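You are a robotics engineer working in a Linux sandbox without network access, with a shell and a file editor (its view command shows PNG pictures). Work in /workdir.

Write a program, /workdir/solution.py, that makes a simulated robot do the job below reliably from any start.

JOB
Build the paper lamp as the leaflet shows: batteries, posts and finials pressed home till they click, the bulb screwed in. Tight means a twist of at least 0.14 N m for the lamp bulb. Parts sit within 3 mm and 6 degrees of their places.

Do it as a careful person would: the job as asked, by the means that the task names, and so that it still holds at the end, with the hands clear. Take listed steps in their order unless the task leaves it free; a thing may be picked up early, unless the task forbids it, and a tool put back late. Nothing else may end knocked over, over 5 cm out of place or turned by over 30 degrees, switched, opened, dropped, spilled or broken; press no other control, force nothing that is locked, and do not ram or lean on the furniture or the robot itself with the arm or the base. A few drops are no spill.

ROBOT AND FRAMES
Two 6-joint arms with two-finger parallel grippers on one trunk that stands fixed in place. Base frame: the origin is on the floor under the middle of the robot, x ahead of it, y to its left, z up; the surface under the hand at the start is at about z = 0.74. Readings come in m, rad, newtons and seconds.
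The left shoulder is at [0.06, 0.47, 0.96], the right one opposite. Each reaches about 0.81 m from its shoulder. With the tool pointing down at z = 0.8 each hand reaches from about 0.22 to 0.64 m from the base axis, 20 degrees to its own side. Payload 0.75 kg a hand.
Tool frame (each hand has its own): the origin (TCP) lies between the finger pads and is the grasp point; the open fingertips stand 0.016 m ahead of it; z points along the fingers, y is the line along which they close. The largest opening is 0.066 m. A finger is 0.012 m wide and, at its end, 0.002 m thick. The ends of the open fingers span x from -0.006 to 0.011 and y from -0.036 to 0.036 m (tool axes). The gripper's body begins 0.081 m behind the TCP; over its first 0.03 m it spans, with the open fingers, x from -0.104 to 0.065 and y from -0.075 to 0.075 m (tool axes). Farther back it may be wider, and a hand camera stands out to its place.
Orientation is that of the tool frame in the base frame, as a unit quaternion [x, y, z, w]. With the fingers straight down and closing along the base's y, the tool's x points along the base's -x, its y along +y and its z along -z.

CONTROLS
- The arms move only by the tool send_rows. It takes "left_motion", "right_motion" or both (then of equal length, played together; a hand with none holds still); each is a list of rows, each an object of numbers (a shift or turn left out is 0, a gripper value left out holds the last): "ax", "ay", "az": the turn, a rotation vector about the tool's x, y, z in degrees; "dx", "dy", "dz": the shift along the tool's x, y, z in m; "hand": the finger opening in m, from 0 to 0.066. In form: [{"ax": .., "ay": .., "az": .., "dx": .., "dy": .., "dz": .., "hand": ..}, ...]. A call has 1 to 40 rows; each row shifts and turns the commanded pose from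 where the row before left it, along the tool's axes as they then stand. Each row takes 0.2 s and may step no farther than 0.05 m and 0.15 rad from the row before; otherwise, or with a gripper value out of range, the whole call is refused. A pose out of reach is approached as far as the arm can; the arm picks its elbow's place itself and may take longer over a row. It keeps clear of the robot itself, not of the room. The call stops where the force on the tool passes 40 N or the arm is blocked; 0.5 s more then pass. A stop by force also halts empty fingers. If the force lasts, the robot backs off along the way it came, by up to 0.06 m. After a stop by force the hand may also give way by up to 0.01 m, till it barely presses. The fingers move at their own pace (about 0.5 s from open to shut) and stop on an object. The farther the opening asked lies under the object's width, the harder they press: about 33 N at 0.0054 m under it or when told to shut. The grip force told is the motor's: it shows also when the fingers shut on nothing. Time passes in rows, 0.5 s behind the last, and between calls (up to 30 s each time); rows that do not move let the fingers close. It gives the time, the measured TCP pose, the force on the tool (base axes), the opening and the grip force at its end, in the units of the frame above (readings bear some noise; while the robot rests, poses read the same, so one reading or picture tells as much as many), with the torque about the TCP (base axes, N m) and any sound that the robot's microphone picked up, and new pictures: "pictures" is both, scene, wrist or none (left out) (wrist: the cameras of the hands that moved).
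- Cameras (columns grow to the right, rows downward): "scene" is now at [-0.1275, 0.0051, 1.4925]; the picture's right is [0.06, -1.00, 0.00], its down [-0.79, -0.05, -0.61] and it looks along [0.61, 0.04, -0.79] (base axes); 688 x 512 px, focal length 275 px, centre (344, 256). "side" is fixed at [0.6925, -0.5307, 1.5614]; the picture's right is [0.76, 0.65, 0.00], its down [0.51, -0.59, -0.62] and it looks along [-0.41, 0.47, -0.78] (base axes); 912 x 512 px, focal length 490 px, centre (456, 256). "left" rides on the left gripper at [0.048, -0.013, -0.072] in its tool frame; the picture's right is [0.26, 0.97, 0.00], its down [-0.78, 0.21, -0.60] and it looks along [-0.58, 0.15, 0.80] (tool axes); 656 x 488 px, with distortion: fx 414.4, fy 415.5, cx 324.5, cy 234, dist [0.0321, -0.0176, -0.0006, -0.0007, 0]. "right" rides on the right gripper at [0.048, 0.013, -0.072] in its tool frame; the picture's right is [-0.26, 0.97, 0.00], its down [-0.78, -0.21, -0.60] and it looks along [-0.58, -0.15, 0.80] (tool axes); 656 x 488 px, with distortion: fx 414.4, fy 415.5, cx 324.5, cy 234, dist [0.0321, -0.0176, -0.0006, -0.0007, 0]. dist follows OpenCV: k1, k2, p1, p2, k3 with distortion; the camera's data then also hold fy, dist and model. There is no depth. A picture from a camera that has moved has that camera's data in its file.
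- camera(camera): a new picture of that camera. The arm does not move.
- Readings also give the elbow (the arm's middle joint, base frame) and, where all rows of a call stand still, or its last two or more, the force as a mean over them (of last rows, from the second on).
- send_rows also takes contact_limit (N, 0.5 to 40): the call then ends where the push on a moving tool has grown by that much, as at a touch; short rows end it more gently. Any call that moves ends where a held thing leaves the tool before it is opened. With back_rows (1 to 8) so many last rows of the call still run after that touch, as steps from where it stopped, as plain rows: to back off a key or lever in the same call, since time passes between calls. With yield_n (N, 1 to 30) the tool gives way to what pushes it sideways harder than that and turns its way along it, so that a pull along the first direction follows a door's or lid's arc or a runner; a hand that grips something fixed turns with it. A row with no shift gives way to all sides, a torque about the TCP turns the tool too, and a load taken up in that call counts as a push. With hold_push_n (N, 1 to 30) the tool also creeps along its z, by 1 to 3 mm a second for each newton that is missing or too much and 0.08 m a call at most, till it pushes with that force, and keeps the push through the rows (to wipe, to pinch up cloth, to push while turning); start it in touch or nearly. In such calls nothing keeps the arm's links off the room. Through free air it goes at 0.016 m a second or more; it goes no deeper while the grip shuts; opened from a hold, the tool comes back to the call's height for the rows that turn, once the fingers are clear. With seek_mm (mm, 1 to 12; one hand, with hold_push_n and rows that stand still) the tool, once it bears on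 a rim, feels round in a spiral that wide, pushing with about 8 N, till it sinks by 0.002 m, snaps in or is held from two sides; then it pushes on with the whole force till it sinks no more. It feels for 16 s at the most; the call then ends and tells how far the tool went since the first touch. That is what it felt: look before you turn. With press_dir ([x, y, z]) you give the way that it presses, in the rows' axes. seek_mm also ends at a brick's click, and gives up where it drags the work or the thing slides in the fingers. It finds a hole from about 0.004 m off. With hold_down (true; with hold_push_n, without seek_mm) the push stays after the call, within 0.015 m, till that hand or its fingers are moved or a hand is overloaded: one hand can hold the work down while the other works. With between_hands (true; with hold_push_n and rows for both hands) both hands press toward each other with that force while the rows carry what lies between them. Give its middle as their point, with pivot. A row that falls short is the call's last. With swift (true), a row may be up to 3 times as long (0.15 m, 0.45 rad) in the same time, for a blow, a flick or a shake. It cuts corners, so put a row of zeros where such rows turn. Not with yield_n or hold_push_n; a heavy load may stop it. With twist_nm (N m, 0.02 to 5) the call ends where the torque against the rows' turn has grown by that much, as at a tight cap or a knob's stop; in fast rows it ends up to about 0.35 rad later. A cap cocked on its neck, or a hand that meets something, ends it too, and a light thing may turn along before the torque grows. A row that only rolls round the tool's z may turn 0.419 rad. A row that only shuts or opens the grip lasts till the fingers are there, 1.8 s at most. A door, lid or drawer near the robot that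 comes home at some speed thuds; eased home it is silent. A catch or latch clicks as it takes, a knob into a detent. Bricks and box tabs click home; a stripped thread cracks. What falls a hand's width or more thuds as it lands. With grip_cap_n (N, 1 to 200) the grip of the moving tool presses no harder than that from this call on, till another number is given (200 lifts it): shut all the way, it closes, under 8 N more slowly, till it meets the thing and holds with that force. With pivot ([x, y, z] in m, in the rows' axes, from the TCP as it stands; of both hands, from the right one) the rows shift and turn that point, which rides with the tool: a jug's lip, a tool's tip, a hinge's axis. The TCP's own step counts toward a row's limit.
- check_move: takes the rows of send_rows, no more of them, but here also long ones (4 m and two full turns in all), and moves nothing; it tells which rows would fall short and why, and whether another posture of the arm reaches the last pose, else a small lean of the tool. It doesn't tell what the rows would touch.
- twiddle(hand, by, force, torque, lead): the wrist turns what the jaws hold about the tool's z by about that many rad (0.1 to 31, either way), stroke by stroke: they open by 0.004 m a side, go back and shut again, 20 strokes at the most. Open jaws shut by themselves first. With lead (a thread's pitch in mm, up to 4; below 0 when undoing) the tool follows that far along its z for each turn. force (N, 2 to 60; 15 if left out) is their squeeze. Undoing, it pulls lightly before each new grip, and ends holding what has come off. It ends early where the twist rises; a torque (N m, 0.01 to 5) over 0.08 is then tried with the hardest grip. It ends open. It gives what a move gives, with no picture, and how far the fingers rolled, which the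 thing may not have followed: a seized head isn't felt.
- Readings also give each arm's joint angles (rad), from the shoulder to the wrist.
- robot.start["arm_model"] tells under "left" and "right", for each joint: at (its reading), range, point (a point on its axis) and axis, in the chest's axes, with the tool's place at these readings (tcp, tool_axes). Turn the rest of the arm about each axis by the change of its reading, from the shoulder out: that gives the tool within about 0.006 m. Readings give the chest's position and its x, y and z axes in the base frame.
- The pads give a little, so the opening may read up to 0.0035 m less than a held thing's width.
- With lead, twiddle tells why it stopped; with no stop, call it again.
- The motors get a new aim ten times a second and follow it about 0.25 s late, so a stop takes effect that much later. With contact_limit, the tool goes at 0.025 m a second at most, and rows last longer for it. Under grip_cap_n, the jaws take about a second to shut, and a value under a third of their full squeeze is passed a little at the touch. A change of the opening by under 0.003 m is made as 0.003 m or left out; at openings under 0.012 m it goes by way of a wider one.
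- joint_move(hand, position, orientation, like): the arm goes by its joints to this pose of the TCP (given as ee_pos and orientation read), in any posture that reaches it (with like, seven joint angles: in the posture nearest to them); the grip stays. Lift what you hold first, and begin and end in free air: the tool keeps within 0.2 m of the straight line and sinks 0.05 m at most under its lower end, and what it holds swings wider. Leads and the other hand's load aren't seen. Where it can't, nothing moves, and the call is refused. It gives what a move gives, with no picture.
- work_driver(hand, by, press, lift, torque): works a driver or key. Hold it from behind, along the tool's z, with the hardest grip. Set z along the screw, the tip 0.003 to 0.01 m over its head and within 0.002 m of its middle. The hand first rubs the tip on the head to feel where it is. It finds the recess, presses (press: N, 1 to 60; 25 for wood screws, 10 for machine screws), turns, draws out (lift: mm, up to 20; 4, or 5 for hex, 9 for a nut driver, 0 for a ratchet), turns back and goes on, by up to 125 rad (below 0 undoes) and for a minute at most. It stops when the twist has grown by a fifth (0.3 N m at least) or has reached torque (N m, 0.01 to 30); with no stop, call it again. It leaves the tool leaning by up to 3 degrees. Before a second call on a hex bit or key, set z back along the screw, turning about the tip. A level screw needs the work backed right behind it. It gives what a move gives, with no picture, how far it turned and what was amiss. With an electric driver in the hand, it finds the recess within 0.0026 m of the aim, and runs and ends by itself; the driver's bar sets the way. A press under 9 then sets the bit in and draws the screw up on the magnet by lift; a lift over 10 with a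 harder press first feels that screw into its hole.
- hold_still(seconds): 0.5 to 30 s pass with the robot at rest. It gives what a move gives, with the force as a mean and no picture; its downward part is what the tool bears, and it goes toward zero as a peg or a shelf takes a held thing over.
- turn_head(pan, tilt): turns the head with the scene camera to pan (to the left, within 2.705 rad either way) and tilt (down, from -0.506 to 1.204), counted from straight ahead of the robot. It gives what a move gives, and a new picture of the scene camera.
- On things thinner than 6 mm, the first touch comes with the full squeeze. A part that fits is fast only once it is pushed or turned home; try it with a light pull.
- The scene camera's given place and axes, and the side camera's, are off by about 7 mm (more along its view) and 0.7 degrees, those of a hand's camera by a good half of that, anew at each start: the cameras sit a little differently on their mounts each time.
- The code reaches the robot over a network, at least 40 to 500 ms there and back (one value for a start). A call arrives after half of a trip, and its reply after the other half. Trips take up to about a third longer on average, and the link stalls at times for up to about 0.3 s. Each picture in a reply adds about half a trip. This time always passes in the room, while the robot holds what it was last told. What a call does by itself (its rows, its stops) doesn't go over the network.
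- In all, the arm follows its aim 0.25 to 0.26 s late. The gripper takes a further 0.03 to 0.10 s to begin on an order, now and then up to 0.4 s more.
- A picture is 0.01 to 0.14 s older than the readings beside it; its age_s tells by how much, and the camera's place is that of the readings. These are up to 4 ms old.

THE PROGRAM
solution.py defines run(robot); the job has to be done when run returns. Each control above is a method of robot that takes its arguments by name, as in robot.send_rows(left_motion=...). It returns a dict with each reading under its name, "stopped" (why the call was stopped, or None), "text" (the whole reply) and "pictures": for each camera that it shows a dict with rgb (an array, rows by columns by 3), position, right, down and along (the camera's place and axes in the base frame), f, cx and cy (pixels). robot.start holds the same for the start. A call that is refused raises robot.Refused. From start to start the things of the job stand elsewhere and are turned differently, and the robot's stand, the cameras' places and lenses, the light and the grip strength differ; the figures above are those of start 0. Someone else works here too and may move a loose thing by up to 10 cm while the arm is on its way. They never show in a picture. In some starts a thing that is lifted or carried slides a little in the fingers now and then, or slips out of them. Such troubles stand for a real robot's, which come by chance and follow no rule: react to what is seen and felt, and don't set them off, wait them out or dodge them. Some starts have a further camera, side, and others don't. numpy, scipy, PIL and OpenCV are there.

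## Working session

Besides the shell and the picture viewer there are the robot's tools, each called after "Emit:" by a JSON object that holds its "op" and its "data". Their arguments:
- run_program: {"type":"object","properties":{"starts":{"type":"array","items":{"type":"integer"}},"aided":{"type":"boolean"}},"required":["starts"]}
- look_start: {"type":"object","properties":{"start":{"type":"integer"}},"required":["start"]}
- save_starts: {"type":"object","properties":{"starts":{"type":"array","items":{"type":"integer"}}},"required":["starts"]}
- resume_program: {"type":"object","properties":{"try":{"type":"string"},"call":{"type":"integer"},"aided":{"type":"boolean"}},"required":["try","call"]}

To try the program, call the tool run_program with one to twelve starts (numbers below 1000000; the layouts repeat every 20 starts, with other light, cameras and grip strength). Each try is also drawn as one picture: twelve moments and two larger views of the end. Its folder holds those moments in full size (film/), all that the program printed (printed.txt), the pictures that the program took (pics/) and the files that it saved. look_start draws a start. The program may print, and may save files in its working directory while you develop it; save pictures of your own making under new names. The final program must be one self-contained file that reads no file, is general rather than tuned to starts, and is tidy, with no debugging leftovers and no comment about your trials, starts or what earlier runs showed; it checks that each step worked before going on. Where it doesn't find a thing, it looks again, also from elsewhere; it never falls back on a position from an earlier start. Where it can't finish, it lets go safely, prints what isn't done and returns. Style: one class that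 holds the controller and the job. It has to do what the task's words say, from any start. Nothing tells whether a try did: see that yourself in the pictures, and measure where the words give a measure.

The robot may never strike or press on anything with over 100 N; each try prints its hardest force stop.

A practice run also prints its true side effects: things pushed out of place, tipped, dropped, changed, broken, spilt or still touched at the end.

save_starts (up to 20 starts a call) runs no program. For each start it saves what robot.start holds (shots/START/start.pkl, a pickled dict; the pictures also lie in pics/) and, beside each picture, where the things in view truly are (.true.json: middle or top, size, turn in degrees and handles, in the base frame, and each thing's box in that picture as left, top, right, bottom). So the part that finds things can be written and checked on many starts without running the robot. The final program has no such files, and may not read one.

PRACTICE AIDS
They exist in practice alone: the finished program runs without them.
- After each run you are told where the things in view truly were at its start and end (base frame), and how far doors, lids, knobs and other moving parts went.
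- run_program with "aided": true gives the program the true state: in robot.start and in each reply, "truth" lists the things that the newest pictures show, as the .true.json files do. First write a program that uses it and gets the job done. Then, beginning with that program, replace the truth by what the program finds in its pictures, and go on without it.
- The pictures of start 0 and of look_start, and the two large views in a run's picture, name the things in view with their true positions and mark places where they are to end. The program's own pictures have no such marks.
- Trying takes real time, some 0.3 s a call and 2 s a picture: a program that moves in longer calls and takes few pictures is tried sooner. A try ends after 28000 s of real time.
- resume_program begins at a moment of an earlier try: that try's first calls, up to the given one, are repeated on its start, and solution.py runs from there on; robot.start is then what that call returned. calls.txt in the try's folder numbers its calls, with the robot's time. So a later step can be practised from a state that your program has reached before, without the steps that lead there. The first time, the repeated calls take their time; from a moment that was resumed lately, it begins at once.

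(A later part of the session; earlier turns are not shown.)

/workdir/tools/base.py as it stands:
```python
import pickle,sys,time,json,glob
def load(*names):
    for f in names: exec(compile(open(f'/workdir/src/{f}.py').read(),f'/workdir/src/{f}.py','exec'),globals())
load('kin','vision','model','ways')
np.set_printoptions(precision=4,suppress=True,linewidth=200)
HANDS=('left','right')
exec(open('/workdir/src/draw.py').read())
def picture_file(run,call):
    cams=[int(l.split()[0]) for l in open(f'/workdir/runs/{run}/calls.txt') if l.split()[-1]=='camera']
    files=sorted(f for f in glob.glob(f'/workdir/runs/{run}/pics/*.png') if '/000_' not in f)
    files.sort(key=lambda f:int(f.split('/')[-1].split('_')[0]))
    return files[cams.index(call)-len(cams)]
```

```bash
cd /workdir; cat src/vision.py
```

```text
# ---------------------------------------------------------------- solid models and their edges in pictures

# Each material's colour beside the mat's (log red/blue, log green excess, log brightness), and how far it strays.
MATERIALS = {
    'any': ((0.43, 0.01, -0.2), (0.4, 0.1, 0.6)),
    'mat': ((0.0, 0.0, 0.0), (0.06, 0.02, 0.3)),
    'table': ((0.25, 0.06, 0.23), (0.08, 0.05, 0.28)),
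    'wood': ((0.74, -0.07, -0.66), (0.26, 0.03, 0.35)),
    'pine': ((0.77, 0.05, -0.55), (0.17, 0.03, 0.38)),
    'hole': ((0.95, -0.08, -1.75), (0.35, 0.07, 0.6)),
    'white': ((0.34, 0.02, 0.3), (0.08, 0.018, 0.3)),
    'paper': ((0.52, 0.04, -0.15), (0.12, 0.03, 0.45)),
    'brass': ((1.15, 0.28, -0.55), (0.45, 0.12, 0.45)),
    'label': ((0.93, 0.2, -0.08), (0.17, 0.06, 0.22)),
    'green': ((-0.03, 0.52, -0.5), (0.13, 0.15, 0.3)),
    'copper': ((1.0, 0.1, -0.5), (0.38, 0.08, 0.45)),
    'steel': ((0.3, 0.01, -0.45), (0.12, 0.03, 0.5)),
    'finger': ((0.29, 0.0, -1.2), (0.12, 0.03, 0.38)),
}
MATERIAL = {name: i for i, name in enumerate(MATERIALS)}
COLOUR, SPREAD = (np.array(part) for part in zip(*MATERIALS.values()))


def loft(rings, material, traced=True, spacing=0.00213):
    """A convex solid through a stack of like polygons, with sample points along its edges."""
    rings = np.asarray(rings, float)
    k, n = rings.shape[:2]
    ahead = np.roll(rings, -1, 1)
    normals = np.cross(ahead[1:] - rings[:-1], rings[1:] - ahead[:-1]).reshape(-1, 3)
    anchors = ((rings[:-1] + rings[1:] + ahead[:-1] + ahead[1:]) / 4).reshape(-1, 3)
    caps = [np.cross(rings[j] - rings[j].mean(0), ahead[j] - rings[j].mean(0)).sum(0) for j in (0, -1)]
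    normals, anchors = np.vstack([normals, caps]), np.vstack([anchors, rings[[0, -1]].mean(1)])
    normals *= np.sign(((anchors - rings.mean((0, 1))) * normals).sum(1))[:, None]
    normals /= np.linalg.norm(normals, axis=1)[:, None]
    planes = np.c_[normals, -(normals * anchors).sum(1)]
    sides = np.arange((k - 1) * n).reshape(k - 1, n)
    stack = np.vstack([np.full(n, sides.size), sides, np.full(n, sides.size + 1)])
    first = np.r_[np.roll(sides, 1, 1).ravel(), stack[:-1].ravel()]
    second = np.r_[sides.ravel(), stack[1:].ravel()]
    start = np.vstack([rings[:-1].reshape(-1, 3), rings.reshape(-1, 3)])
    span = np.vstack([rings[1:].reshape(-1, 3), ahead.reshape(-1, 3)]) - start
    length = np.linalg.norm(span, axis=1)
    count = np.ceil(length / spacing).astype(int) * traced
    edge = np.repeat(np.arange(len(count)), count)
    part = (np.arange(len(edge)) - (np.cumsum(count) - count)[edge] + 0.5) / count[edge]
    return Record(planes=planes, corners=rings.reshape(-1, 3), material=MATERIAL[material],
                  points=start[edge] + part[:, None] * span[edge], steps=span[edge] / count[edge, None],
                  faces=np.stack([planes[first[edge]], planes[second[edge]]], 1))


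def rectangle(x0, x1, y0, y1, z):
    return [(x0, y0, z), (x1, y0, z), (x1, y1, z), (x0, y1, z)]


def block(x, y, sx, sy, z0, z1, material, **options):
    return loft([rectangle(x - sx / 2, x + sx / 2, y - sy / 2, y + sy / 2, z) for z in (z0, z1)], material, **options)


def lathe(x, y, profile, material, sides=24, **options):
    """A convex solid of revolution from (radius, height) pairs."""
    turn = np.arange(sides) * 2 * np.pi / sides
    grow = 2 / (1 + np.cos(np.pi / sides))
    return loft([np.c_[x + grow * r * np.cos(turn), y + grow * r * np.sin(turn), np.full(sides, z)]
                 for r, z in profile], material, **options)


def shape(solids):
    faces = np.concatenate([s.faces for s in solids])
    return Record(solids=solids, points=np.concatenate([s.points for s in solids]), faces=faces,
                  steps=np.concatenate([s.steps for s in solids]),
                  crease=(faces[:, 0, :3] * faces[:, 1, :3]).sum(1) < 0.8)


def node(T=None, parent=None, model=None):
    """A frame that rides on another, and the rigid thing that it carries."""
    return Record(T=np.eye(4) if T is None else T, parent=parent, model=model, slot=None)


def placed(frame):
    return frame.T if frame.parent is None else placed(frame.parent) @ frame.T


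def among(thing, things):
    return any(thing is other for other in things)


def rides_on(frame, carrier):
    return frame is not None and (frame is carrier or rides_on(frame.parent, carrier))


def make_view(picture, camera):
    """A picture freed of distortion, with the frame of its camera."""
    rgb = picture['rgb'].astype(np.float32)
    K = np.array([[picture['f'], 0, picture['cx']], [0, picture.get('fy', picture['f']), picture['cy']], [0, 0, 1]])
    K[:2, 2] -= 0.5
    if 'dist' in picture:
        maps = cv2.initUndistortRectifyMap(K, np.asarray(picture['dist'], float), None, K, rgb.shape[1::-1], cv2.CV_32FC1)
        rgb = cv2.remap(rgb, *maps, cv2.INTER_CUBIC, borderMode=cv2.BORDER_REPLICATE).clip(0, 255)
    r, g, b = np.log(cv2.GaussianBlur(rgb, (0, 0), 0.9) + 6).transpose(2, 0, 1)
    return Record(rgb=rgb, tone=np.dstack([r - b, g - (r + b) / 2, (r + g + b) / 3]), camera=camera,
                  f=K.diagonal()[:2].copy(), centre=K[:2, 2], size=np.array(rgb.shape[1::-1]))


def pixels(view, points):
    """Pixel places of points that are given in the camera's frame."""
    return points[..., :2] / np.maximum(points[..., 2:], 1e-4) * view.f + view.centre


def cast(view, bodies, uv):
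    """Depth, material, face normal and body number of what the model shows at these pixels."""
    rays = np.c_[(uv - view.centre) / view.f, np.ones(len(uv))]
    depth, material = np.full(len(uv), 9.0), np.zeros(len(uv), int)
    normal, owner = np.zeros((len(uv), 3)), np.full(len(uv), -1)
    to_camera = inverse(placed(view.camera))
    u, v = uv[:, 0].copy(), uv[:, 1].copy()
    for number, body in enumerate(bodies):
        T = to_camera @ placed(body)
        for solid in body.model.solids:
            corners = apply(T, solid.corners)
            if corners[:, 2].max() < 0.005:
                continue
            if corners[:, 2].min() < 0.005:
                near = np.arange(len(uv))
            else:
                outline = pixels(view, corners)
                low, high = outline.min(0), outline.max(0)
                if (high < 0).any() or (low > view.size).any():
                    continue
                near = np.flatnonzero((u >= low[0]) & (u <= high[0]) & (v >= low[1]) & (v <= high[1]))
            if not len(near):
                continue
            n = solid.planes[:, :3] @ T[:3, :3].T
            slope = rays[near] @ n.T
            reach = (n @ T[:3, 3] - solid.planes[:, 3]) / np.where(np.abs(slope) < 1e-12, 1e-12, slope)
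            entries = np.where(slope < 0, reach, -9.0)
            face = entries.argmax(1)
            entry = entries[np.arange(len(near)), face]
            hit = (entry < np.where(slope < 0, 9.0, reach).min(1)) & (entry > 0) & (entry < depth[near])
            near = near[hit]
            depth[near], material[near], normal[near], owner[near] = entry[hit], solid.material, n[face[hit]], number
    return depth, material, normal, owner


def edges(view, bodies, traced):
    """The edges of the traced bodies that the view should show, with the material on either side."""
    to_camera = inverse(placed(view.camera))
    found = [[np.zeros((0, *size), kind) for size, kind in (((), int), ((3,), float), ((3,), float), ((2,), float), ((2,), float))]]
    for number, body in enumerate(bodies):
        if not among(body, traced):
            continue
        T, model = to_camera @ placed(body), body.model
        front = model.faces @ np.r_[inverse(T)[:3, 3], 1] > 0
        index = np.flatnonzero((front[:, 0] != front[:, 1]) | (front[:, 0] & model.crease))
        points = apply(T, model.points[index])
        uv = pixels(view, points)
        along = pixels(view, points + model.steps[index] @ T[:3, :3].T) - uv
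        keep = (points[:, 2] > 0.02) & (uv > 5).all(1) & (uv < view.size - 6).all(1) & (np.hypot(*along.T) > 0.25)
        found.append([a[keep] for a in (np.full(len(index), number), model.points[index], points, uv, along)])
    body, local, points, uv, along = (np.concatenate(part) for part in zip(*found))
    length = np.hypot(*along.T)
    normal = np.c_[-along[:, 1], along[:, 0]] / length[:, None]
    shifts = (0, 1.5, -1.5, 3.5, -3.5)
    depth, material, face, owner = (a.reshape(len(shifts), len(uv), *a.shape[1:]) for a in
                                    cast(view, bodies, np.vstack([uv + s * normal for s in shifts])))
    z = points[:, 2]
    bend = (face[1] * face[2]).sum(1) < 0.75
    differs = material[1] != material[2]
    hidden = (owner[1:] != body) & (depth[1:] < z - 0.012)
    keep = (depth[0] > z - 0.0008) & ~hidden.any(0) & (differs | bend | (np.abs(depth[1] - depth[2]) > 0.008))
    keep &= (owner[1] == body) | (owner[2] == body)
    wide = (material[3] == material[1]) & (material[4] == material[2])
    weight = np.minimum(length / 4, 1.0) * np.where(differs, 1.0, 0.4) * np.where(wide, 1.0, 0.5)
    gap = COLOUR[material[1]] - COLOUR[material[2]]
    probe = gap / (SPREAD[material[1]] ** 2 + SPREAD[material[2]] ** 2)
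    probe /= np.maximum((probe * gap).sum(1), 1e-9)[:, None]
    blind = (material[1:3] == MATERIAL['any']).any(0)
    return Record(view=view, bodies=bodies, body=body[keep], local=local[keep], normal=normal[keep],
                  weight=weight[keep], probe=probe[keep], differs=differs[keep], blind=blind[keep])


def project(seen, free):
    """Where the edge points fall in the picture, and how they move with each free frame."""
    view = seen.view
    world = np.zeros((len(seen.body), 3))
    for number in np.unique(seen.body):
        world[seen.body == number] = apply(placed(seen.bodies[number]), seen.local[seen.body == number])
    C = placed(view.camera)
    points = apply(inverse(C), world)
    z = np.maximum(points[:, 2], 1e-3)
    lens = (C[:3, :2].T[None] - (points[:, :2] / z[:, None])[:, :, None] * C[:3, 2]) * (view.f / z[:, None])[:, :, None]
    J = np.zeros((len(z), 2, 6 * len(free)))
    for k, frame in enumerate(free):
        sign = np.array([rides_on(b, frame) for b in seen.bodies], float)[seen.body] - rides_on(view.camera, frame)
        F = placed(frame)
        J[:, :, 6 * k:6 * k + 3] = lens @ F[:3, :3]
        J[:, :, 6 * k + 3:6 * k + 6] = np.cross((world - F[:3, 3])[:, None], lens) @ F[:3, :3]
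        J[:, :, 6 * k:6 * k + 6] *= sign[:, None, None]
    return pixels(view, points), J


def sample(image, uv):
    """The image at any array of pixel places."""
    flat = uv.reshape(-1, 2).astype(np.float32)
    rows = np.pad(flat, ((0, -len(flat) % 1024), (0, 0))).reshape(-1, 1024, 2)
    if not len(flat):
        return np.zeros(uv.shape[:-1] + image.shape[2:], np.float32)
    values = cv2.remap(image, rows, None, cv2.INTER_LINEAR, borderMode=cv2.BORDER_REPLICATE)
    return values.reshape(-1, *image.shape[2:])[:len(flat)].reshape(uv.shape[:-1] + image.shape[2:])


def contrast(tone, uv, seen, pick, reach):
    """How much of the expected change of colour is there across the picked edges at these places, up to 1."""
    change = sample(tone, uv + reach * seen.normal[pick]) - sample(tone, uv - reach * seen.normal[pick])
    expected = (change * seen.probe[pick]).sum(-1)
    return np.clip(np.where(seen.blind[pick], 0.7 * np.abs(expected).clip(0, 0.8), expected), -0.3, 0.8) / 0.8


def match(seen, uv, reach):
    """For each edge point the offsets along its normal of the three best edges nearby, and their merit."""
    t = np.arange(-reach - 2.5, reach + 2.6, 0.5)
    line = uv[:, None] + t[None, :, None] * seen.normal[:, None]
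    side = np.c_[seen.normal[:, 1], -seen.normal[:, 0]][:, None] * 1.2
    rgb = sum(sample(seen.view.rgb, line + k * side) for k in (-1, 0, 1)) / 3
    tone = sample(seen.view.tone, line)
    slope = np.linalg.norm(rgb[:, 3:] + rgb[:, 2:-1] - rgb[:, 1:-2] - rgb[:, :-3], axis=2)
    slope = (slope[:, 1:] + slope[:, :-1])[:, 2:-2] / 4
    level = rgb[:, 4:-4].mean(2)
    agree = ((tone[:, 8:] - tone[:, :-8]) * seen.probe[:, None]).sum(2)
    merit = np.clip((slope - 2.5) / (0.1 * level + 5), 0, 1)
    merit *= np.where(seen.differs[:, None], np.clip((agree - 0.08) / 0.35, 0.6 * seen.blind[:, None], 1), 0.8)
    before, here, after = slope[:, :-2], slope[:, 1:-1], slope[:, 2:]
    merit = merit[:, 1:-1] * ((here > before) & (here >= after))
    merit *= np.sqrt(np.minimum(here / (0.6 * (here * (merit > 0)).max(1, keepdims=True) + 1e-6), 1))
    place = t[5:-5] + 0.25 * (before - after) / np.minimum(before - 2 * here + after, -1e-6)
    best = np.argsort(-merit, 1)[:, :3]
    return np.take_along_axis(np.where(merit > 0, place, 0), best, 1), np.take_along_axis(merit, best, 1)


def search(sights, free, covariance, rng):
    """Moves the free frames to the best match of colour edges within their uncertainty."""
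    parts = []
    for seen in sights:
        pick = np.flatnonzero(seen.differs)
        uv, J = project(seen, free)
        pick = pick[np.abs(J[pick]).sum((1, 2)) > 0]
        if len(pick):
            pick = rng.choice(pick, min(len(pick), 350), replace=False, p=seen.weight[pick] / seen.weight[pick].sum())
            parts.append((seen, pick, uv[pick], J[pick]))
    if not parts:
        return
    root = np.linalg.cholesky(covariance)
    moves = np.concatenate([J @ root for *_, J in parts])
    strength, axes = np.linalg.eigh(np.einsum('nia,nib->ab', moves, moves) / len(moves))
    size = np.sqrt(np.maximum(strength, 1e-9))
    best, width = np.zeros((1, len(size))), np.ones(len(size)) * 1.3
    for blur in (9.0, 5.0, 3.0, 2.0, 1.5):
        if blur > 2 and size.max() < 0.8 * blur:
            continue
        trials = np.vstack([best, best[rng.integers(len(best), size=500)] + rng.normal(size=(500, len(size))) * width])
        score = -0.003 * (trials ** 2).sum(1)
        for seen, pick, uv, J in parts:
            tone = cv2.GaussianBlur(seen.view.tone, (0, 0), blur / 2)
            places = uv + (trials @ (J @ root @ axes).reshape(-1, len(size)).T).reshape(len(trials), -1, 2)
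            score += contrast(tone, places, seen, pick, blur).sum(1) / len(moves)
        best, width = trials[np.argsort(-score)[:6]], np.minimum(0.6 * blur / size, 0.5)
    step = root @ axes @ best[0]
    for k, frame in enumerate(free):
        frame.T = frame.T @ nudge(step[6 * k:6 * k + 6])


def fit(scenes, free, start, covariance, reaches=(6, 4, 2.5)):
    """Fits the free frames to the pictures. Each scene is (view, bodies in it, bodies whose edges count)."""
    prior = np.linalg.inv(covariance)
    for turn, reach in enumerate(reaches):
        if turn != 1:
            sights = [edges(*scene) for scene in scenes]
        rows, places, merits, weights = [], [], [], []
        for seen in sights:
            uv, J = project(seen, free)
            place, merit = match(seen, uv, reach)
            rows.append(np.einsum('ni,nia->na', seen.normal, J))
            places.append(place), merits.append(merit), weights.append(seen.weight)
        A, place, merit, weight = (np.concatenate(part) for part in (rows, places, merits, weights))
        drift = np.concatenate([offset(T, frame.T) for T, frame in zip(start, free)])
        step, every = np.zeros(len(drift)), np.arange(len(A))
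        for scale in np.geomspace(reach * 0.6, max(reach * 0.25, 0.7), 8):
            error = place - (A @ step)[:, None]
            trust = merit / (1 + (error / scale) ** 2) ** 2
            choice = trust.argmax(1)
            w = weight * trust[every, choice] * 0.25
            information = (A.T * w) @ A + prior
            step = np.linalg.solve(information, (A.T * w) @ place[every, choice] - prior @ drift)
        for k, frame in enumerate(free):
            frame.T = frame.T @ nudge(step[6 * k:6 * k + 6])
    miss = place[every, choice] - A @ step
    good = merit[every, choice] * (np.abs(miss) < 1.3)
    for seen, part in zip(sights, np.split(np.c_[miss, good], np.cumsum([len(s.body) for s in sights])[:-1])):
        seen.miss, seen.good = part.T
    return Record(sights=sights, covariance=np.linalg.inv(information))


def support(result, bodies=None):
    """The share of these bodies' colour edges that the pictures bear out, and the amount of such edges."""
    total = found = 0.0
    for seen in result.sights:
        chosen = np.array([bodies is None or among(body, bodies) for body in seen.bodies])[seen.body]
        weight = seen.weight * chosen * seen.differs
        total, found = total + weight.sum(), found + weight @ seen.good
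    return found / max(total, 1e-9), total


def unlikeness(view, uv):
    """How badly the colour at these pixels suits each material."""
    strays = (sample(view.tone, uv)[..., None, :] - view.balance - COLOUR) / SPREAD
    return (strays ** 2).sum(-1) / 2 + np.log(SPREAD).sum(1)


def surround(view, bodies, spot, radius):
    """The pixels round a spot, with what the model shows there so far."""
    middle = apply(inverse(placed(view.camera)), spot)
    steps = np.linspace(-1, 1, 56) * radius / middle[2] * view.f[0] * np.linalg.norm(middle) / middle[2]
    uv = pixels(view, middle) + np.stack(np.meshgrid(steps, steps), -1).reshape(-1, 2)
    depth, material, _, _ = cast(view, bodies, uv)
    depth[(uv < 0).any(1) | (uv > view.size - 1).any(1)] = 0
    cost = unlikeness(view, uv)
    cost = np.minimum(cost - cost.min(1, keepdims=True), 4) / 4
    return Record(view=view, uv=uv, depth=depth, cost=cost, plain=cost[np.arange(len(uv)), material])


def explains(patch, body):
    """How many pixels of a patch a further body explains, less those against it; how many show it; how many could."""
    depth, material, _, owner = cast(patch.view, [body], patch.uv)
    shown = np.flatnonzero(depth < patch.depth)
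    return (patch.plain[shown] - patch.cost[shown, material[shown]]).sum(), len(shown), (owner == 0).sum()


def climb(merit, x, steps):
    """The best place near x by a search along the axes with shrinking steps, and its merit."""
    best = merit(x)
    for scale in (1, 1, 1, 0.5, 0.5, 0.25):
        for step in np.diag(steps * scale)[steps > 0]:
            best, x = max([(best, x)] + [(merit(y), y) for y in (x + step, x - step)], key=lambda pair: pair[0])
    return x, best
```

```bash
cd /workdir; grep -v "^\[[0-9]* [0-9]*\] see " runs/013_start2/dev.txt | cut -c1-190 | sed -n 20,260p
```

```text
[52 97] at part right [-0.4583 -0.0743 -0.0487]
[53 98] closed 0.0191
[55 100] STEP seat right 1.731
[65 120] misfit post [ 0.1 -2.2 22.8] [-5. -2.  1.]
[69 127] misfit post [ 0.1 -1.2 15.8] [-7. -1.  1.]
[70 128] misfit post [-1.1  0.3 16.7] [0. 6. 0.]
[70 128] misfit post [-1.1  0.3 16.7] [0. 6. 0.]
[71 130] pressed 5 [4.4, 5.4, 5.6] [-0.24, -0.1, -0.17] False
[74 131] misfit post [-0.1  0.6 14.3] [  1.  15. -13.]
[74 131] misfit post [-0.1  0.6 14.3] [  1.  15. -13.]
[78 137] pressed 12 [1.3, 0.4, 19.3] [-0.15, -0.23, 0.1] False
[81 138] misfit post [-5.3  6.1 17.5] [ 27.  33. -15.]
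[82 141] pressed 16.8 [7.4, 6.3, 25.1] [-0.2, -0.18, -0.01] False
[85 142] misfit post [-4.8  2.7 15.5] [-14.  61. -46.]
[86 146] pressed 21.6 [8.2, 7.3, 28.4] [0.0, -0.25, -0.19] False
[91 147] misfit post [-3.9  5.7 10.4] [182.  85. -99.]
[92 151] pressed 26.4 [11.2, 4.2, 35.1] [0.45, -0.82, 0.28] False
[95 152] misfit post [-4.4  3.8  9.5] [ 139.  134. -158.]
[100 157] misfit post [-3.3  6.  14.8] [ 138.  164. -159.]
[100 157] CHECKPOINT post0 call 100
[100 157] TAKE post [-0.155   0.3451  0.001 ] left z [-0.7174  0.     -0.6967] at [-0.0029  0.      0.0472] flip True seat 3.89
[109 180] at part left [ 0.377  -1.1267 -1.5397]
[110 181] closed 0.0191
[112 184] STEP seat left 1.751
[122 204] misfit post [-2.3  4.8 28.5] [ 9.  8. -9.]
[126 210] misfit post [ 0.7 -2.4 16.3] [-2. -6.  8.]
[127 212] misfit post [-0.4 -0.5 14.1] [0. 3. 3.]
[127 212] misfit post [-0.4 -0.5 14.1] [0. 3. 3.]
[128 214] pressed 5 [-1.5, 4.1, 6.7] [-0.13, -0.22, -0.19] False
[131 215] misfit post [0.4 0.9 7.5] [ 2. 25. 12.]
[131 215] misfit post [0.4 0.9 7.5] [ 2. 25. 12.]
[135 221] REPLY left None heard: snap
[135 221] pressed 12 [0.2, 3.5, 19.2] [0.2, -0.35, -0.22] True
[138 222] misfit post [0.3 1.3 0.7] [ 9.  2. 14.]
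[143 227] misfit post [0.1 0.6 1.3] [-4.  1.  3.]
[143 227] CHECKPOINT post1 call 143
[143 227] TAKE post [-0.1549  0.2802  0.0011] left z [-0.7174  0.     -0.6967] at [-0.0029  0.      0.0472] flip True seat 3.91
[150 250] at part left [-0.6632  0.3043 -0.7036]
[151 251] closed 0.0191
[153 253] STEP seat left 1.809
[162 273] misfit post [ 1.   1.2 23.2] [ 2. -4.  3.]
[166 280] misfit post [-0.2  1.  16. ] [ 3.  2. -3.]
[167 281] misfit post [-1.7 -1.3 17.9] [-7.  5. -4.]
[167 281] misfit post [-1.7 -1.3 17.9] [-7.  5. -4.]
[168 283] pressed 5 [-4.0, 1.9, 8.1] [-0.3, -0.18, 0.23] False
[171 284] misfit post [-1.9 -1.3 17.5] [-19.   2. -14.]
[171 284] RETRY
[177 289] misfit post [ 0.5  0.6 19.2] [ 0. -9. -4.]
[181 296] misfit post [ 0.3  0.6 19.9] [ 2. -4. -2.]
[182 297] misfit post [-3.  -2.3 20.8] [-12.  13.   0.]
[182 297] misfit post [-3.  -2.3 20.8] [-12.  13.   0.]
[183 299] pressed 5 [-9.2, 9.0, 7.5] [-0.28, -0.21, 0.26] False
[186 300] misfit post [-1.4 -2.9 18.1] [-34.  -1. -17.]
[186 300] RETRY
[192 305] misfit post [-2.1  2.7 24.4] [2. 4. 2.]
[196 311] misfit post [ 1.4  1.4 16.8] [ 4. -4. -0.]
[197 313] misfit post [ 0.5  0.4 14.3] [-1. -3. -4.]
[197 313] misfit post [ 0.5  0.4 14.3] [-1. -3. -4.]
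[198 315] pressed 5 [1.1, -3.2, 5.2] [-0.23, 0.12, -0.05] False
[201 316] misfit post [-0.4  1.6  6.5] [ -4.  73. -14.]
[201 316] RETRY
[207 321] misfit post [ 0.6 -0.3 24.1] [-3. -3. -2.]
[211 327] misfit post [ 2.8  2.1 14.7] [ 5. -2. -4.]
[212 329] misfit post [ 2.4  0.4 14.6] [-6. -4. -2.]
[212 329] misfit post [ 2.4  0.4 14.6] [-6. -4. -2.]
[213 331] pressed 5 [-3.2, 0.9, 5.6] [-0.51, -0.33, 0.21] False
[216 332] misfit post [ 0.5  2.  11.8] [-20.  -5.  -9.]
[216 332] misfit post [ 0.5  2.  11.8] [-20.  -5.  -9.]
[220 338] REPLY left None heard: snap
[220 338] pressed 12 [4.7, -5.9, 17.4] [-0.48, 0.53, -0.08] True
[223 339] misfit post [-0.4  0.8  1.1] [-11.  -1.  -1.]
[228 344] misfit post [0.  1.2 1.1] [-5.  1. -6.]
[228 344] CHECKPOINT post2 call 228
[228 344] TAKE post [-0.1549  0.2151  0.0011] left z [-0.     -0.7833 -0.6216] at [-0.     -0.0031  0.0475] flip True seat 4.229
[236 376] at part left [ 0.3336 -0.9433  0.6847]
[237 377] closed 0.0188
[239 380] STEP seat left 2.101
[248 393] misfit post [ 0.   0.3 21.8] [ 3. -2. -1.]
[252 400] misfit post [-0.9 -1.  20.3] [-0. -2. -3.]
[253 401] misfit post [ 1.  -0.7 14.4] [-4.  1. -1.]
[253 401] misfit post [ 1.  -0.7 14.4] [-4.  1. -1.]
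[254 403] pressed 5 [1.1, -2.1, 6.8] [-0.34, 0.17, -0.07] False
[257 404] misfit post [-1.4  0.3  7.8] [ -0.  -4. -16.]
[257 404] misfit post [-1.4  0.3  7.8] [ -0.  -4. -16.]
[261 410] REPLY left None heard: snap
[261 410] pressed 12 [1.3, -0.9, 20.9] [-0.46, 0.19, 0.15] True
[264 411] misfit post [-0.7  0.5 -0.2] [17. -8. -9.]
[269 417] misfit post [-0.3  0.4 -0.1] [ 3. -7. -6.]
[269 417] CHECKPOINT post3 call 269
[269 417] TAKE panel [-0.1599 -0.1506  0.0001] right z [ 0.9636  0.     -0.2675] at [0.    0.    0.127] flip False seat 2.867
[276 440] at part right [-0.3334 -0.0797 -0.5283]
[277 441] closed 0.0034
[279 443] STEP seat right 0.7374
[289 464] misfit panel [ -2.6  -3.1 153.2] [ 10.  10. -13.]
[293 471] misfit panel [  0.1  -1.3 165.9] [-6. -5. -2.]
[296 472] misfit panel [ -2.2   0.7 127.6] [6. 9. 4.]
[300 479] misfit panel [  0.4   1.3 130.4] [9. 5. 1.]
[301 480] misfit panel [  0.7  -0.3 125.7] [ 4.  1. -4.]
[301 480] misfit panel [  0.7  -0.3 125.7] [ 4.  1. -4.]
[303 480] misfit panel [  0.8  -0.9 124.9] [ 6.  2. -4.]
[303 480] misfit panel [  0.8  -0.9 124.9] [ 6.  2. -4.]
[306 484] misfit panel [ 0.4 -0.9 86.8] [-1. -2. -2.]
[309 488] misfit panel [-0.6 -0.6 48.4] [-4.  2.  2.]
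[312 492] misfit panel [ 0.4 -0.4 10.8] [-1. -4.  2.]
[320 499] misfit panel [ 0.3 -1.6  1.3] [-23.  -2.  16.]
[320 499] CHECKPOINT panel0 call 320
[320 499] TAKE panel [-0.1599 -0.3305 -0.    ] right z [-0.1987  0.     -0.9801] at [ 0.028 -0.     0.127] flip True pass_over 0.6933
[326 522] at part right [0.5784 0.2174 0.5427]
[327 523] closed 0.0034
[329 525] STEP pass_over right -1.483
[339 544] at part left [0.5441 1.3747 0.6885]
[340 545] closed 0.0035
[346 555] STEP seat left 2.12
[355 573] misfit panel [  1.9  -2.5 164.6] [-4. -4. -4.]
[359 579] misfit panel [  0.9   1.1 160.3] [ 0.  1. -0.]
[362 581] misfit panel [  0.3  -1.7 142.8] [-2.  1.  3.]
[366 588] misfit panel [ -1.1  -1.3 137.3] [ 1. -5.  2.]
[367 589] misfit panel [  0.2  -4.1 136.5] [  2. -15. -13.]
[367 589] misfit panel [  0.2  -4.1 136.5] [  2. -15. -13.]
[368 591] pressed 5 [-3.3, 3.8, 8.7] [0.0, -0.46, -0.37] False
[371 592] misfit panel [  0.9  -3.6 134. ] [  7. -48. -14.]
[371 592] RETRY
[377 597] misfit panel [ -3.5   0.6 163. ] [ 6. -9. -5.]
[381 604] misfit panel [ -1.6  -0.8 160.2] [-2.  0. -1.]
[384 605] misfit panel [ -0.1   0.  137.8] [ 1. -2. -1.]
[388 612] misfit panel [ -1.    0.4 137.1] [5. 5. 1.]
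[389 614] misfit panel [  1.8  -2.5 133.3] [ -2. -10.  -4.]
[389 614] misfit panel [  1.8  -2.5 133.3] [ -2. -10.  -4.]
[390 616] pressed 5 [0.7, 1.1, 5.5] [0.18, -0.23, 0.1] False
[393 617] misfit panel [ -0.8   0.3 120.5] [  4. -14.  10.]
[393 617] misfit panel [ -0.8   0.3 120.5] [  4. -14.  10.]
[396 621] misfit panel [-0.6 -0.8 80.7] [-3. -7.  2.]
[399 624] misfit panel [ 1.  -0.2 42.1] [  1. -11.   2.]
[402 628] misfit panel [ 0.1 -0.2  3.4] [-4. -1. -1.]
[410 636] misfit panel [ 1.1  0.2 -0.1] [ 4. -1. -0.]
[410 636] CHECKPOINT panel1 call 410
[410 636] TAKE panel [-0.1597 -0.2106 -0.0002] right z [ 0.7833  0.     -0.6216] at [0.    0.    0.127] flip False seat 4.249
[417 659] at part right [-0.8752 -0.2917 -0.3439]
[418 660] closed 0.0034
[420 662] STEP seat right 2.112
[429 678] misfit panel [  1.2   0.8 163.1] [ 1. -6.  5.]
[433 685] misfit panel [ -0.2  -0.2 159.5] [-1.  1.  5.]
[436 686] misfit panel [ -1.1  -1.1 138.3] [-6.  6.  2.]
[440 693] misfit panel [  0.6   0.3 136.8] [-1. -2. -0.]
[441 694] misfit panel [ -0.3  -0.4 128.1] [-2.  0.  2.]
[441 694] misfit panel [ -0.3  -0.4 128.1] [-2.  0.  2.]
[443 694] misfit panel [  0.4  -0.2 127.1] [-2.  1.  3.]
[443 694] misfit panel [  0.4  -0.2 127.1] [-2.  1.  3.]
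[446 698] misfit panel [ 0.1  0.2 86.3] [-1.  4.  1.]
[449 702] misfit panel [ 0.  -0.3 44.8] [-3. -1.  1.]
[452 706] misfit panel [0.6 0.2 4.6] [-4. -1.  6.]
[460 714] misfit panel [1.2 1.5 2. ] [-29.   2.  -8.]
[460 714] CHECKPOINT panel2 call 460
[460 714] TAKE panel [-0.1601 -0.2706 -0.    ] right z [ 0.7174  0.     -0.6967] at [0.    0.    0.127] flip False seat 4.224
[469 732] at part right [-0.3438 -0.384  -0.0227]
[470 734] closed 0.0034
[472 736] STEP seat right 2.116
[481 752] misfit panel [ -0.6  -1.5 162.3] [-2.  3.  1.]
[485 759] misfit panel [ -0.4   0.  157.7] [-2.  2.  2.]
[488 760] misfit panel [ -0.7  -1.1 140.5] [ 3.  1. -3.]
[492 767] misfit panel [ -0.8   0.1 134.1] [ 2.  3. -3.]
[493 768] misfit panel [ -1.3   0.7 125.2] [1. 2. 1.]
[493 768] misfit panel [ -1.3   0.7 125.2] [1. 2. 1.]
[495 768] misfit panel [ -1.1  -0.2 124.1] [ 2. -3.  0.]
[495 768] misfit panel [ -1.1  -0.2 124.1] [ 2. -3.  0.]
[498 772] misfit panel [-0.4 -0.4 83.9] [ 5.  0. -1.]
[501 776] misfit panel [-1.  -0.5 43.4] [-1.  5. -2.]
[504 780] misfit panel [-1.2 -0.8  3.9] [-1.  6.  0.]
[512 788] misfit panel [-1.  -0.3 -0.2] [-25.   4.   5.]
[512 788] CHECKPOINT panel3 call 512
[512 788] TAKE frame [0.0005 0.2204 0.0122] left z [-0.     -0.7174 -0.6967] at [-0.0607 -0.0029  0.0032] flip False seat 4.232
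[518 809] at part left [ 0.8165 -0.3937 -0.5109]
[519 810] closed 0.0302
[521 812] STEP seat left 2.12
[530 827] misfit frame [ 2.  -0.2 29.2] [ 3. -6.  3.]
[534 833] misfit frame [ 0.2  0.8 24.8] [ 4.  3. -1.]
[535 835] misfit frame [ 1.2 -1.4 23.5] [-6. -5.  0.]
[535 835] misfit frame [ 1.2 -1.4 23.5] [-6. -5.  0.]
[536 837] pressed 5 [-5.2, 3.4, 2.7] [-0.05, -0.2, 0.16] False
[539 838] misfit frame [-0.4  0.8 10. ] [41. -4. -9.]
[539 838] misfit frame [-0.4  0.8 10. ] [41. -4. -9.]
[547 846] misfit frame [ 0.8 -1.   1.5] [-1. -1. -3.]
[547 846] CHECKPOINT frame0 call 547
[547 846] TAKE finial [ 0.0414 -0.2755  0.0006] right z [ 0.3917  0.6784 -0.6216] at [0.0004 0.0007 0.0109] flip False seat 3.902
[554 869] at part right [ 0.1986 -0.3715 -0.5135]
[555 870] closed 0.0167
[557 872] STEP seat right 1.611
[566 891] misfit finial [-0.4  0.6 15.4] [-1.  1.  6.]
[570 897] misfit finial [-0.3 -1.   9.4] [-8.  5.  4.]
[571 899] misfit finial [-0.4 -1.2  5.9] [-6.  1.  3.]
[571 899] misfit finial [-0.4 -1.2  5.9] [-6.  1.  3.]
[573 899] misfit finial [-0.  -0.7  4.8] [-2. -1.  3.]
[573 899] misfit finial [-0.  -0.7  4.8] [-2. -1.  3.]
[577 904] REPLY right None heard: snap
[577 904] pressed 12 [7.6, 9.2, 24.1] [-0.13, 0.15, -0.02] True
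[580 905] misfit finial [-0.1  0.2  0.6] [-6.  6.  3.]
[585 910] misfit finial [-0.6  0.1  0.7] [-6.  4.  3.]
[585 910] CHECKPOINT finial0 call 585
[585 910] TAKE finial [-0.1271 -0.3919  0.0001] right z [ 0.      0.6442 -0.7648] at [0.     0.0006 0.0107] flip True seat 4.196
[594 934] at part right [-0.437  -0.6757  0.2482]
[595 935] closed 0.0169
[597 937] STEP seat right 2.11
[606 951] misfit finial [ 0.2  0.6 21.3] [ 3. -0.  5.]
[610 958] misfit finial [-0.3  1.3 10.2] [-0.  0. 11.]
[611 960] misfit finial [ 1.9 -0.3  7.1] [ 1.  2. 11.]
[611 960] misfit finial [ 1.9 -0.3  7.1] [ 1.  2. 11.]
[613 960] misfit finial [2.7 1.2 7.7] [ 4.  0. 11.]
[613 960] RETRY
[619 964] misfit finial [ 2.9  1.5 17.2] [-1. -2. 18.]
[623 971] misfit finial [-0.5 -1.4 16.8] [ 1.  1. 21.]
[624 972] misfit finial [-1.2  0.4  9.7] [ 2. -2. 30.]
[624 972] misfit finial [-1.2  0.4  9.7] [ 2. -2. 30.]
[625 974] pressed 5 [-7.4, -4.4, 4.2] [0.14, -0.09, -0.02] False
[628 975] misfit finial [-0.6 -1.1  2.7] [-28.  -9.  37.]
[628 975] misfit finial [-0.6 -1.1  2.7] [-28.  -9.  37.]
[632 981] pressed 12 [1.0, -0.5, 20.6] [0.17, 0.33, 0.05] False
[635 982] misfit finial [ 2.5 -2.2 -0.4] [-27. -13.  49.]
[636 985] REPLY right None heard: pop
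[636 985] pressed 16.8 [-4.8, -2.4, 22.5] [0.6, -0.18, -0.19] False
[641 986] misfit finial [ 2.7 -3.1  0.3] [-15. -29.  61.]
[642 990] pressed 21.6 [7.2, 6.4, 35.7] [0.42, 0.41, 0.08] False
[645 991] misfit finial [ 3.2 -2.9  0.3] [-21. -43.  73.]
[646 994] pressed 26.4 [-5.7, 0.7, 37.4] [0.88, -0.27, -0.26] False
[647 995] REPLY right None heard: snap
[649 995] misfit finial [ 6.1 -4.3  0.8] [-38. -59.  84.]
[654 1001] misfit finial [ 8.9 -4.7  2.3] [-35. -53.  88.]
[654 1001] CHECKPOINT finial1 call 654
[654 1001] TAKE finial [-0.0669 -0.3355  0.0005] right z [ 0.      0.6442 -0.7648] at [0.     0.0006 0.0107] flip True seat 4.193
[662 1017] at part right [-0.7641 -0.1473 -0.8169]
[663 1018] closed 0.0169
[665 1020] STEP seat right 2.073
[674 1036] misfit finial [ 0.6  0.1 20.2] [ 5. -3. 16.]
[678 1043] misfit finial [-1.  -2.6  7.6] [-5.  1. 20.]
[679 1044] misfit finial [-0.4 -1.5  3.5] [-5. -1. 24.]
[679 1044] misfit finial [-0.4 -1.5  3.5] [-5. -1. 24.]
[681 1044] misfit finial [0.4 0.  4. ] [-6.  0. 23.]
[681 1044] misfit finial [0.4 0.  4. ] [-6.  0. 23.]
[685 1050] REPLY right None heard: snap
[685 1050] pressed 12 [5.5, 9.1, 23.0] [0.17, 0.05, 0.02] True
[688 1051] misfit finial [-0.2  0.2  0.9] [ -2. -16.  30.]
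[693 1056] misfit finial [-0.3  0.1  0.8] [ -4. -16.  35.]
```

```bash
cd /workdir; grep -v "^\[[0-9]* [0-9]*\] see " runs/013_start2/dev.txt | cut -c1-190 | sed -n '260,$p'; ls runs/013_start2 | grep -v "^see"; ls runs/013_start2/film; cat runs/013_start2/printed.txt | tail; cat tools/lagfit2.py
```

```text
[693 1056] misfit finial [-0.3  0.1  0.8] [ -4. -16.  35.]
[693 1056] CHECKPOINT finial2 call 693
[693 1056] TAKE finial [ 0.0516 -0.1516  0.0004] right z [ 0.2397  0.4152 -0.8776] at [0.0002 0.0004 0.0106] flip True seat 4.119
[702 1075] at part right [0.6951 0.9873 1.2482]
[703 1076] closed 0.0167
[705 1078] STEP seat right 2.137
[715 1104] misfit finial [-1.8  2.2 14.9] [-2.  8.  3.]
[719 1111] misfit finial [-2.3 -0.1 12.2] [-9.  4. 13.]
[720 1113] misfit finial [-1.3 -0.1  3.4] [ 1.  8. 14.]
[720 1113] misfit finial [-1.3 -0.1  3.4] [ 1.  8. 14.]
[722 1113] misfit finial [-0.   0.7  3.6] [-1.  8. 14.]
[722 1113] misfit finial [-0.   0.7  3.6] [-1.  8. 14.]
[726 1118] REPLY right None heard: snap
[726 1118] pressed 12 [-3.9, 0.0, 20.8] [0.35, 0.06, -0.06] True
[729 1119] misfit finial [-0.4  0.1 -1.8] [-19.  -6.  42.]
[734 1124] misfit finial [-0.7  0.8 -1.8] [-18.  -8.  47.]
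[734 1124] CHECKPOINT finial3 call 734
[734 1124] TAKE roof [-0.0348 -0.2084  0.0001] right z [ 0.6929 -0.1857 -0.6967] at [-0.0003  0.0001  0.0328] flip False seat 4.226
[741 1149] at part right [ 0.8479 -0.0636 -0.2177]
[742 1150] closed 0.0185
[744 1152] STEP seat right 2.111
[754 1170] misfit roof [ 0.  -1.6 14.3] [-5. -4.  2.]
[758 1176] misfit roof [ 0.6 -1.2  9.7] [-14.   3.   2.]
[759 1178] misfit roof [ 0.4 -1.   7. ] [-5. -6.  3.]
[759 1178] misfit roof [ 0.4 -1.   7. ] [-5. -6.  3.]
[760 1180] pressed 5 [-5.0, -3.5, 6.6] [0.35, -0.08, -0.13] False
[763 1181] misfit roof [-1.7 -0.9  1.7] [-11.   4.  19.]
[763 1181] misfit roof [-1.7 -0.9  1.7] [-11.   4.  19.]
[768 1186] misfit roof [-1.3 -0.4  1.6] [-2. -5. 19.]
[768 1186] CHECKPOINT roof0 call 768
[768 1186] cpu 110.3 real 2795 MB 238
calls.txt
dev.txt
film
film.png
log.pkl
pics
printed.txt
solution.py
state_finial0.pkl
state_finial1.pkl
state_finial2.pkl
state_finial3.pkl
state_frame0.pkl
state_panel0.pkl
state_panel1.pkl
state_panel2.pkl
state_panel3.pkl
state_post0.pkl
state_post1.pkl
state_post2.pkl
state_post3.pkl
state_roof0.pkl
state_survey.pkl
00_0s.png
01_33s.png
02_69s.png
03_118s.png
04_177s.png
05_262s.png
06_404s.png
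07_570s.png
08_744s.png
09_869s.png
10_1020s.png
11_1187s.png
import sys,pickle,glob
exec(open('/workdir/tools/base.py').read())
from scipy.optimize import least_squares
for run in sys.argv[1:]:
    L=[e for e in pickle.load(open(f'/workdir/runs/{run}/log.pkl','rb')) if 'rows' in e]
    for h in ('left','right'):
        s=SIDE[h]; E=[]
        for e in L:
            if e['h']!=h: continue
            if 'out of reach' in e['r']['text'] or np.abs(e['aim0']-e['q']).max()>0.1: break
            if len(e['rows'])<4 or np.abs(e['q']-e['q0']).max()<0.08: continue
            # direction of the last motion of each joint
            T=forward(s,e['aim0']); qs=[e['aim0']]
            for r in e['rows'][::-1]:
                d=np.array([r.get(k,0) for k in('dx','dy','dz','ax','ay','az')],float); d[3:]=np.radians(d[3:]); T=T@inverse(nudge(d)); qs.append(backward(s,T))
            d=np.zeros(6)
            for q in qs[1:]:
                d=np.where((d==0)&(np.abs(q-qs[0])>2.5*DEAD_BAND+0.005),np.sign(qs[0]-q),d)
            E.append((e['aim0'],e['q'],d))
        if len(E)<8: continue
        def res(x,useW=1):
            W=nudge(x[:6]*useW); out=[]
            for aim,q,d in E:
                lag=backward(s,W@forward(s,aim))-q
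                out.append((lag-x[6:12]-x[12:18]*d)*np.abs(d))
            return np.array(out)
        sc=np.array([1,0.4,0.7,0.6,0.6,0.5])
        for useW in (0,1):
            x=least_squares(lambda x:np.r_[(res(x,useW)*sc).ravel(),x*0.01],np.zeros(18),loss='soft_l1',f_scale=0.003).x
            print(run,h,len(E),'rms',(np.sqrt((res(x,useW)**2).mean(0))*1e3).round(1),'W',(x[:6]*1e3).round(1),'sag',(x[6:12]*1e3).round(1),'db',(x[12:]*1e3).round(1))
```

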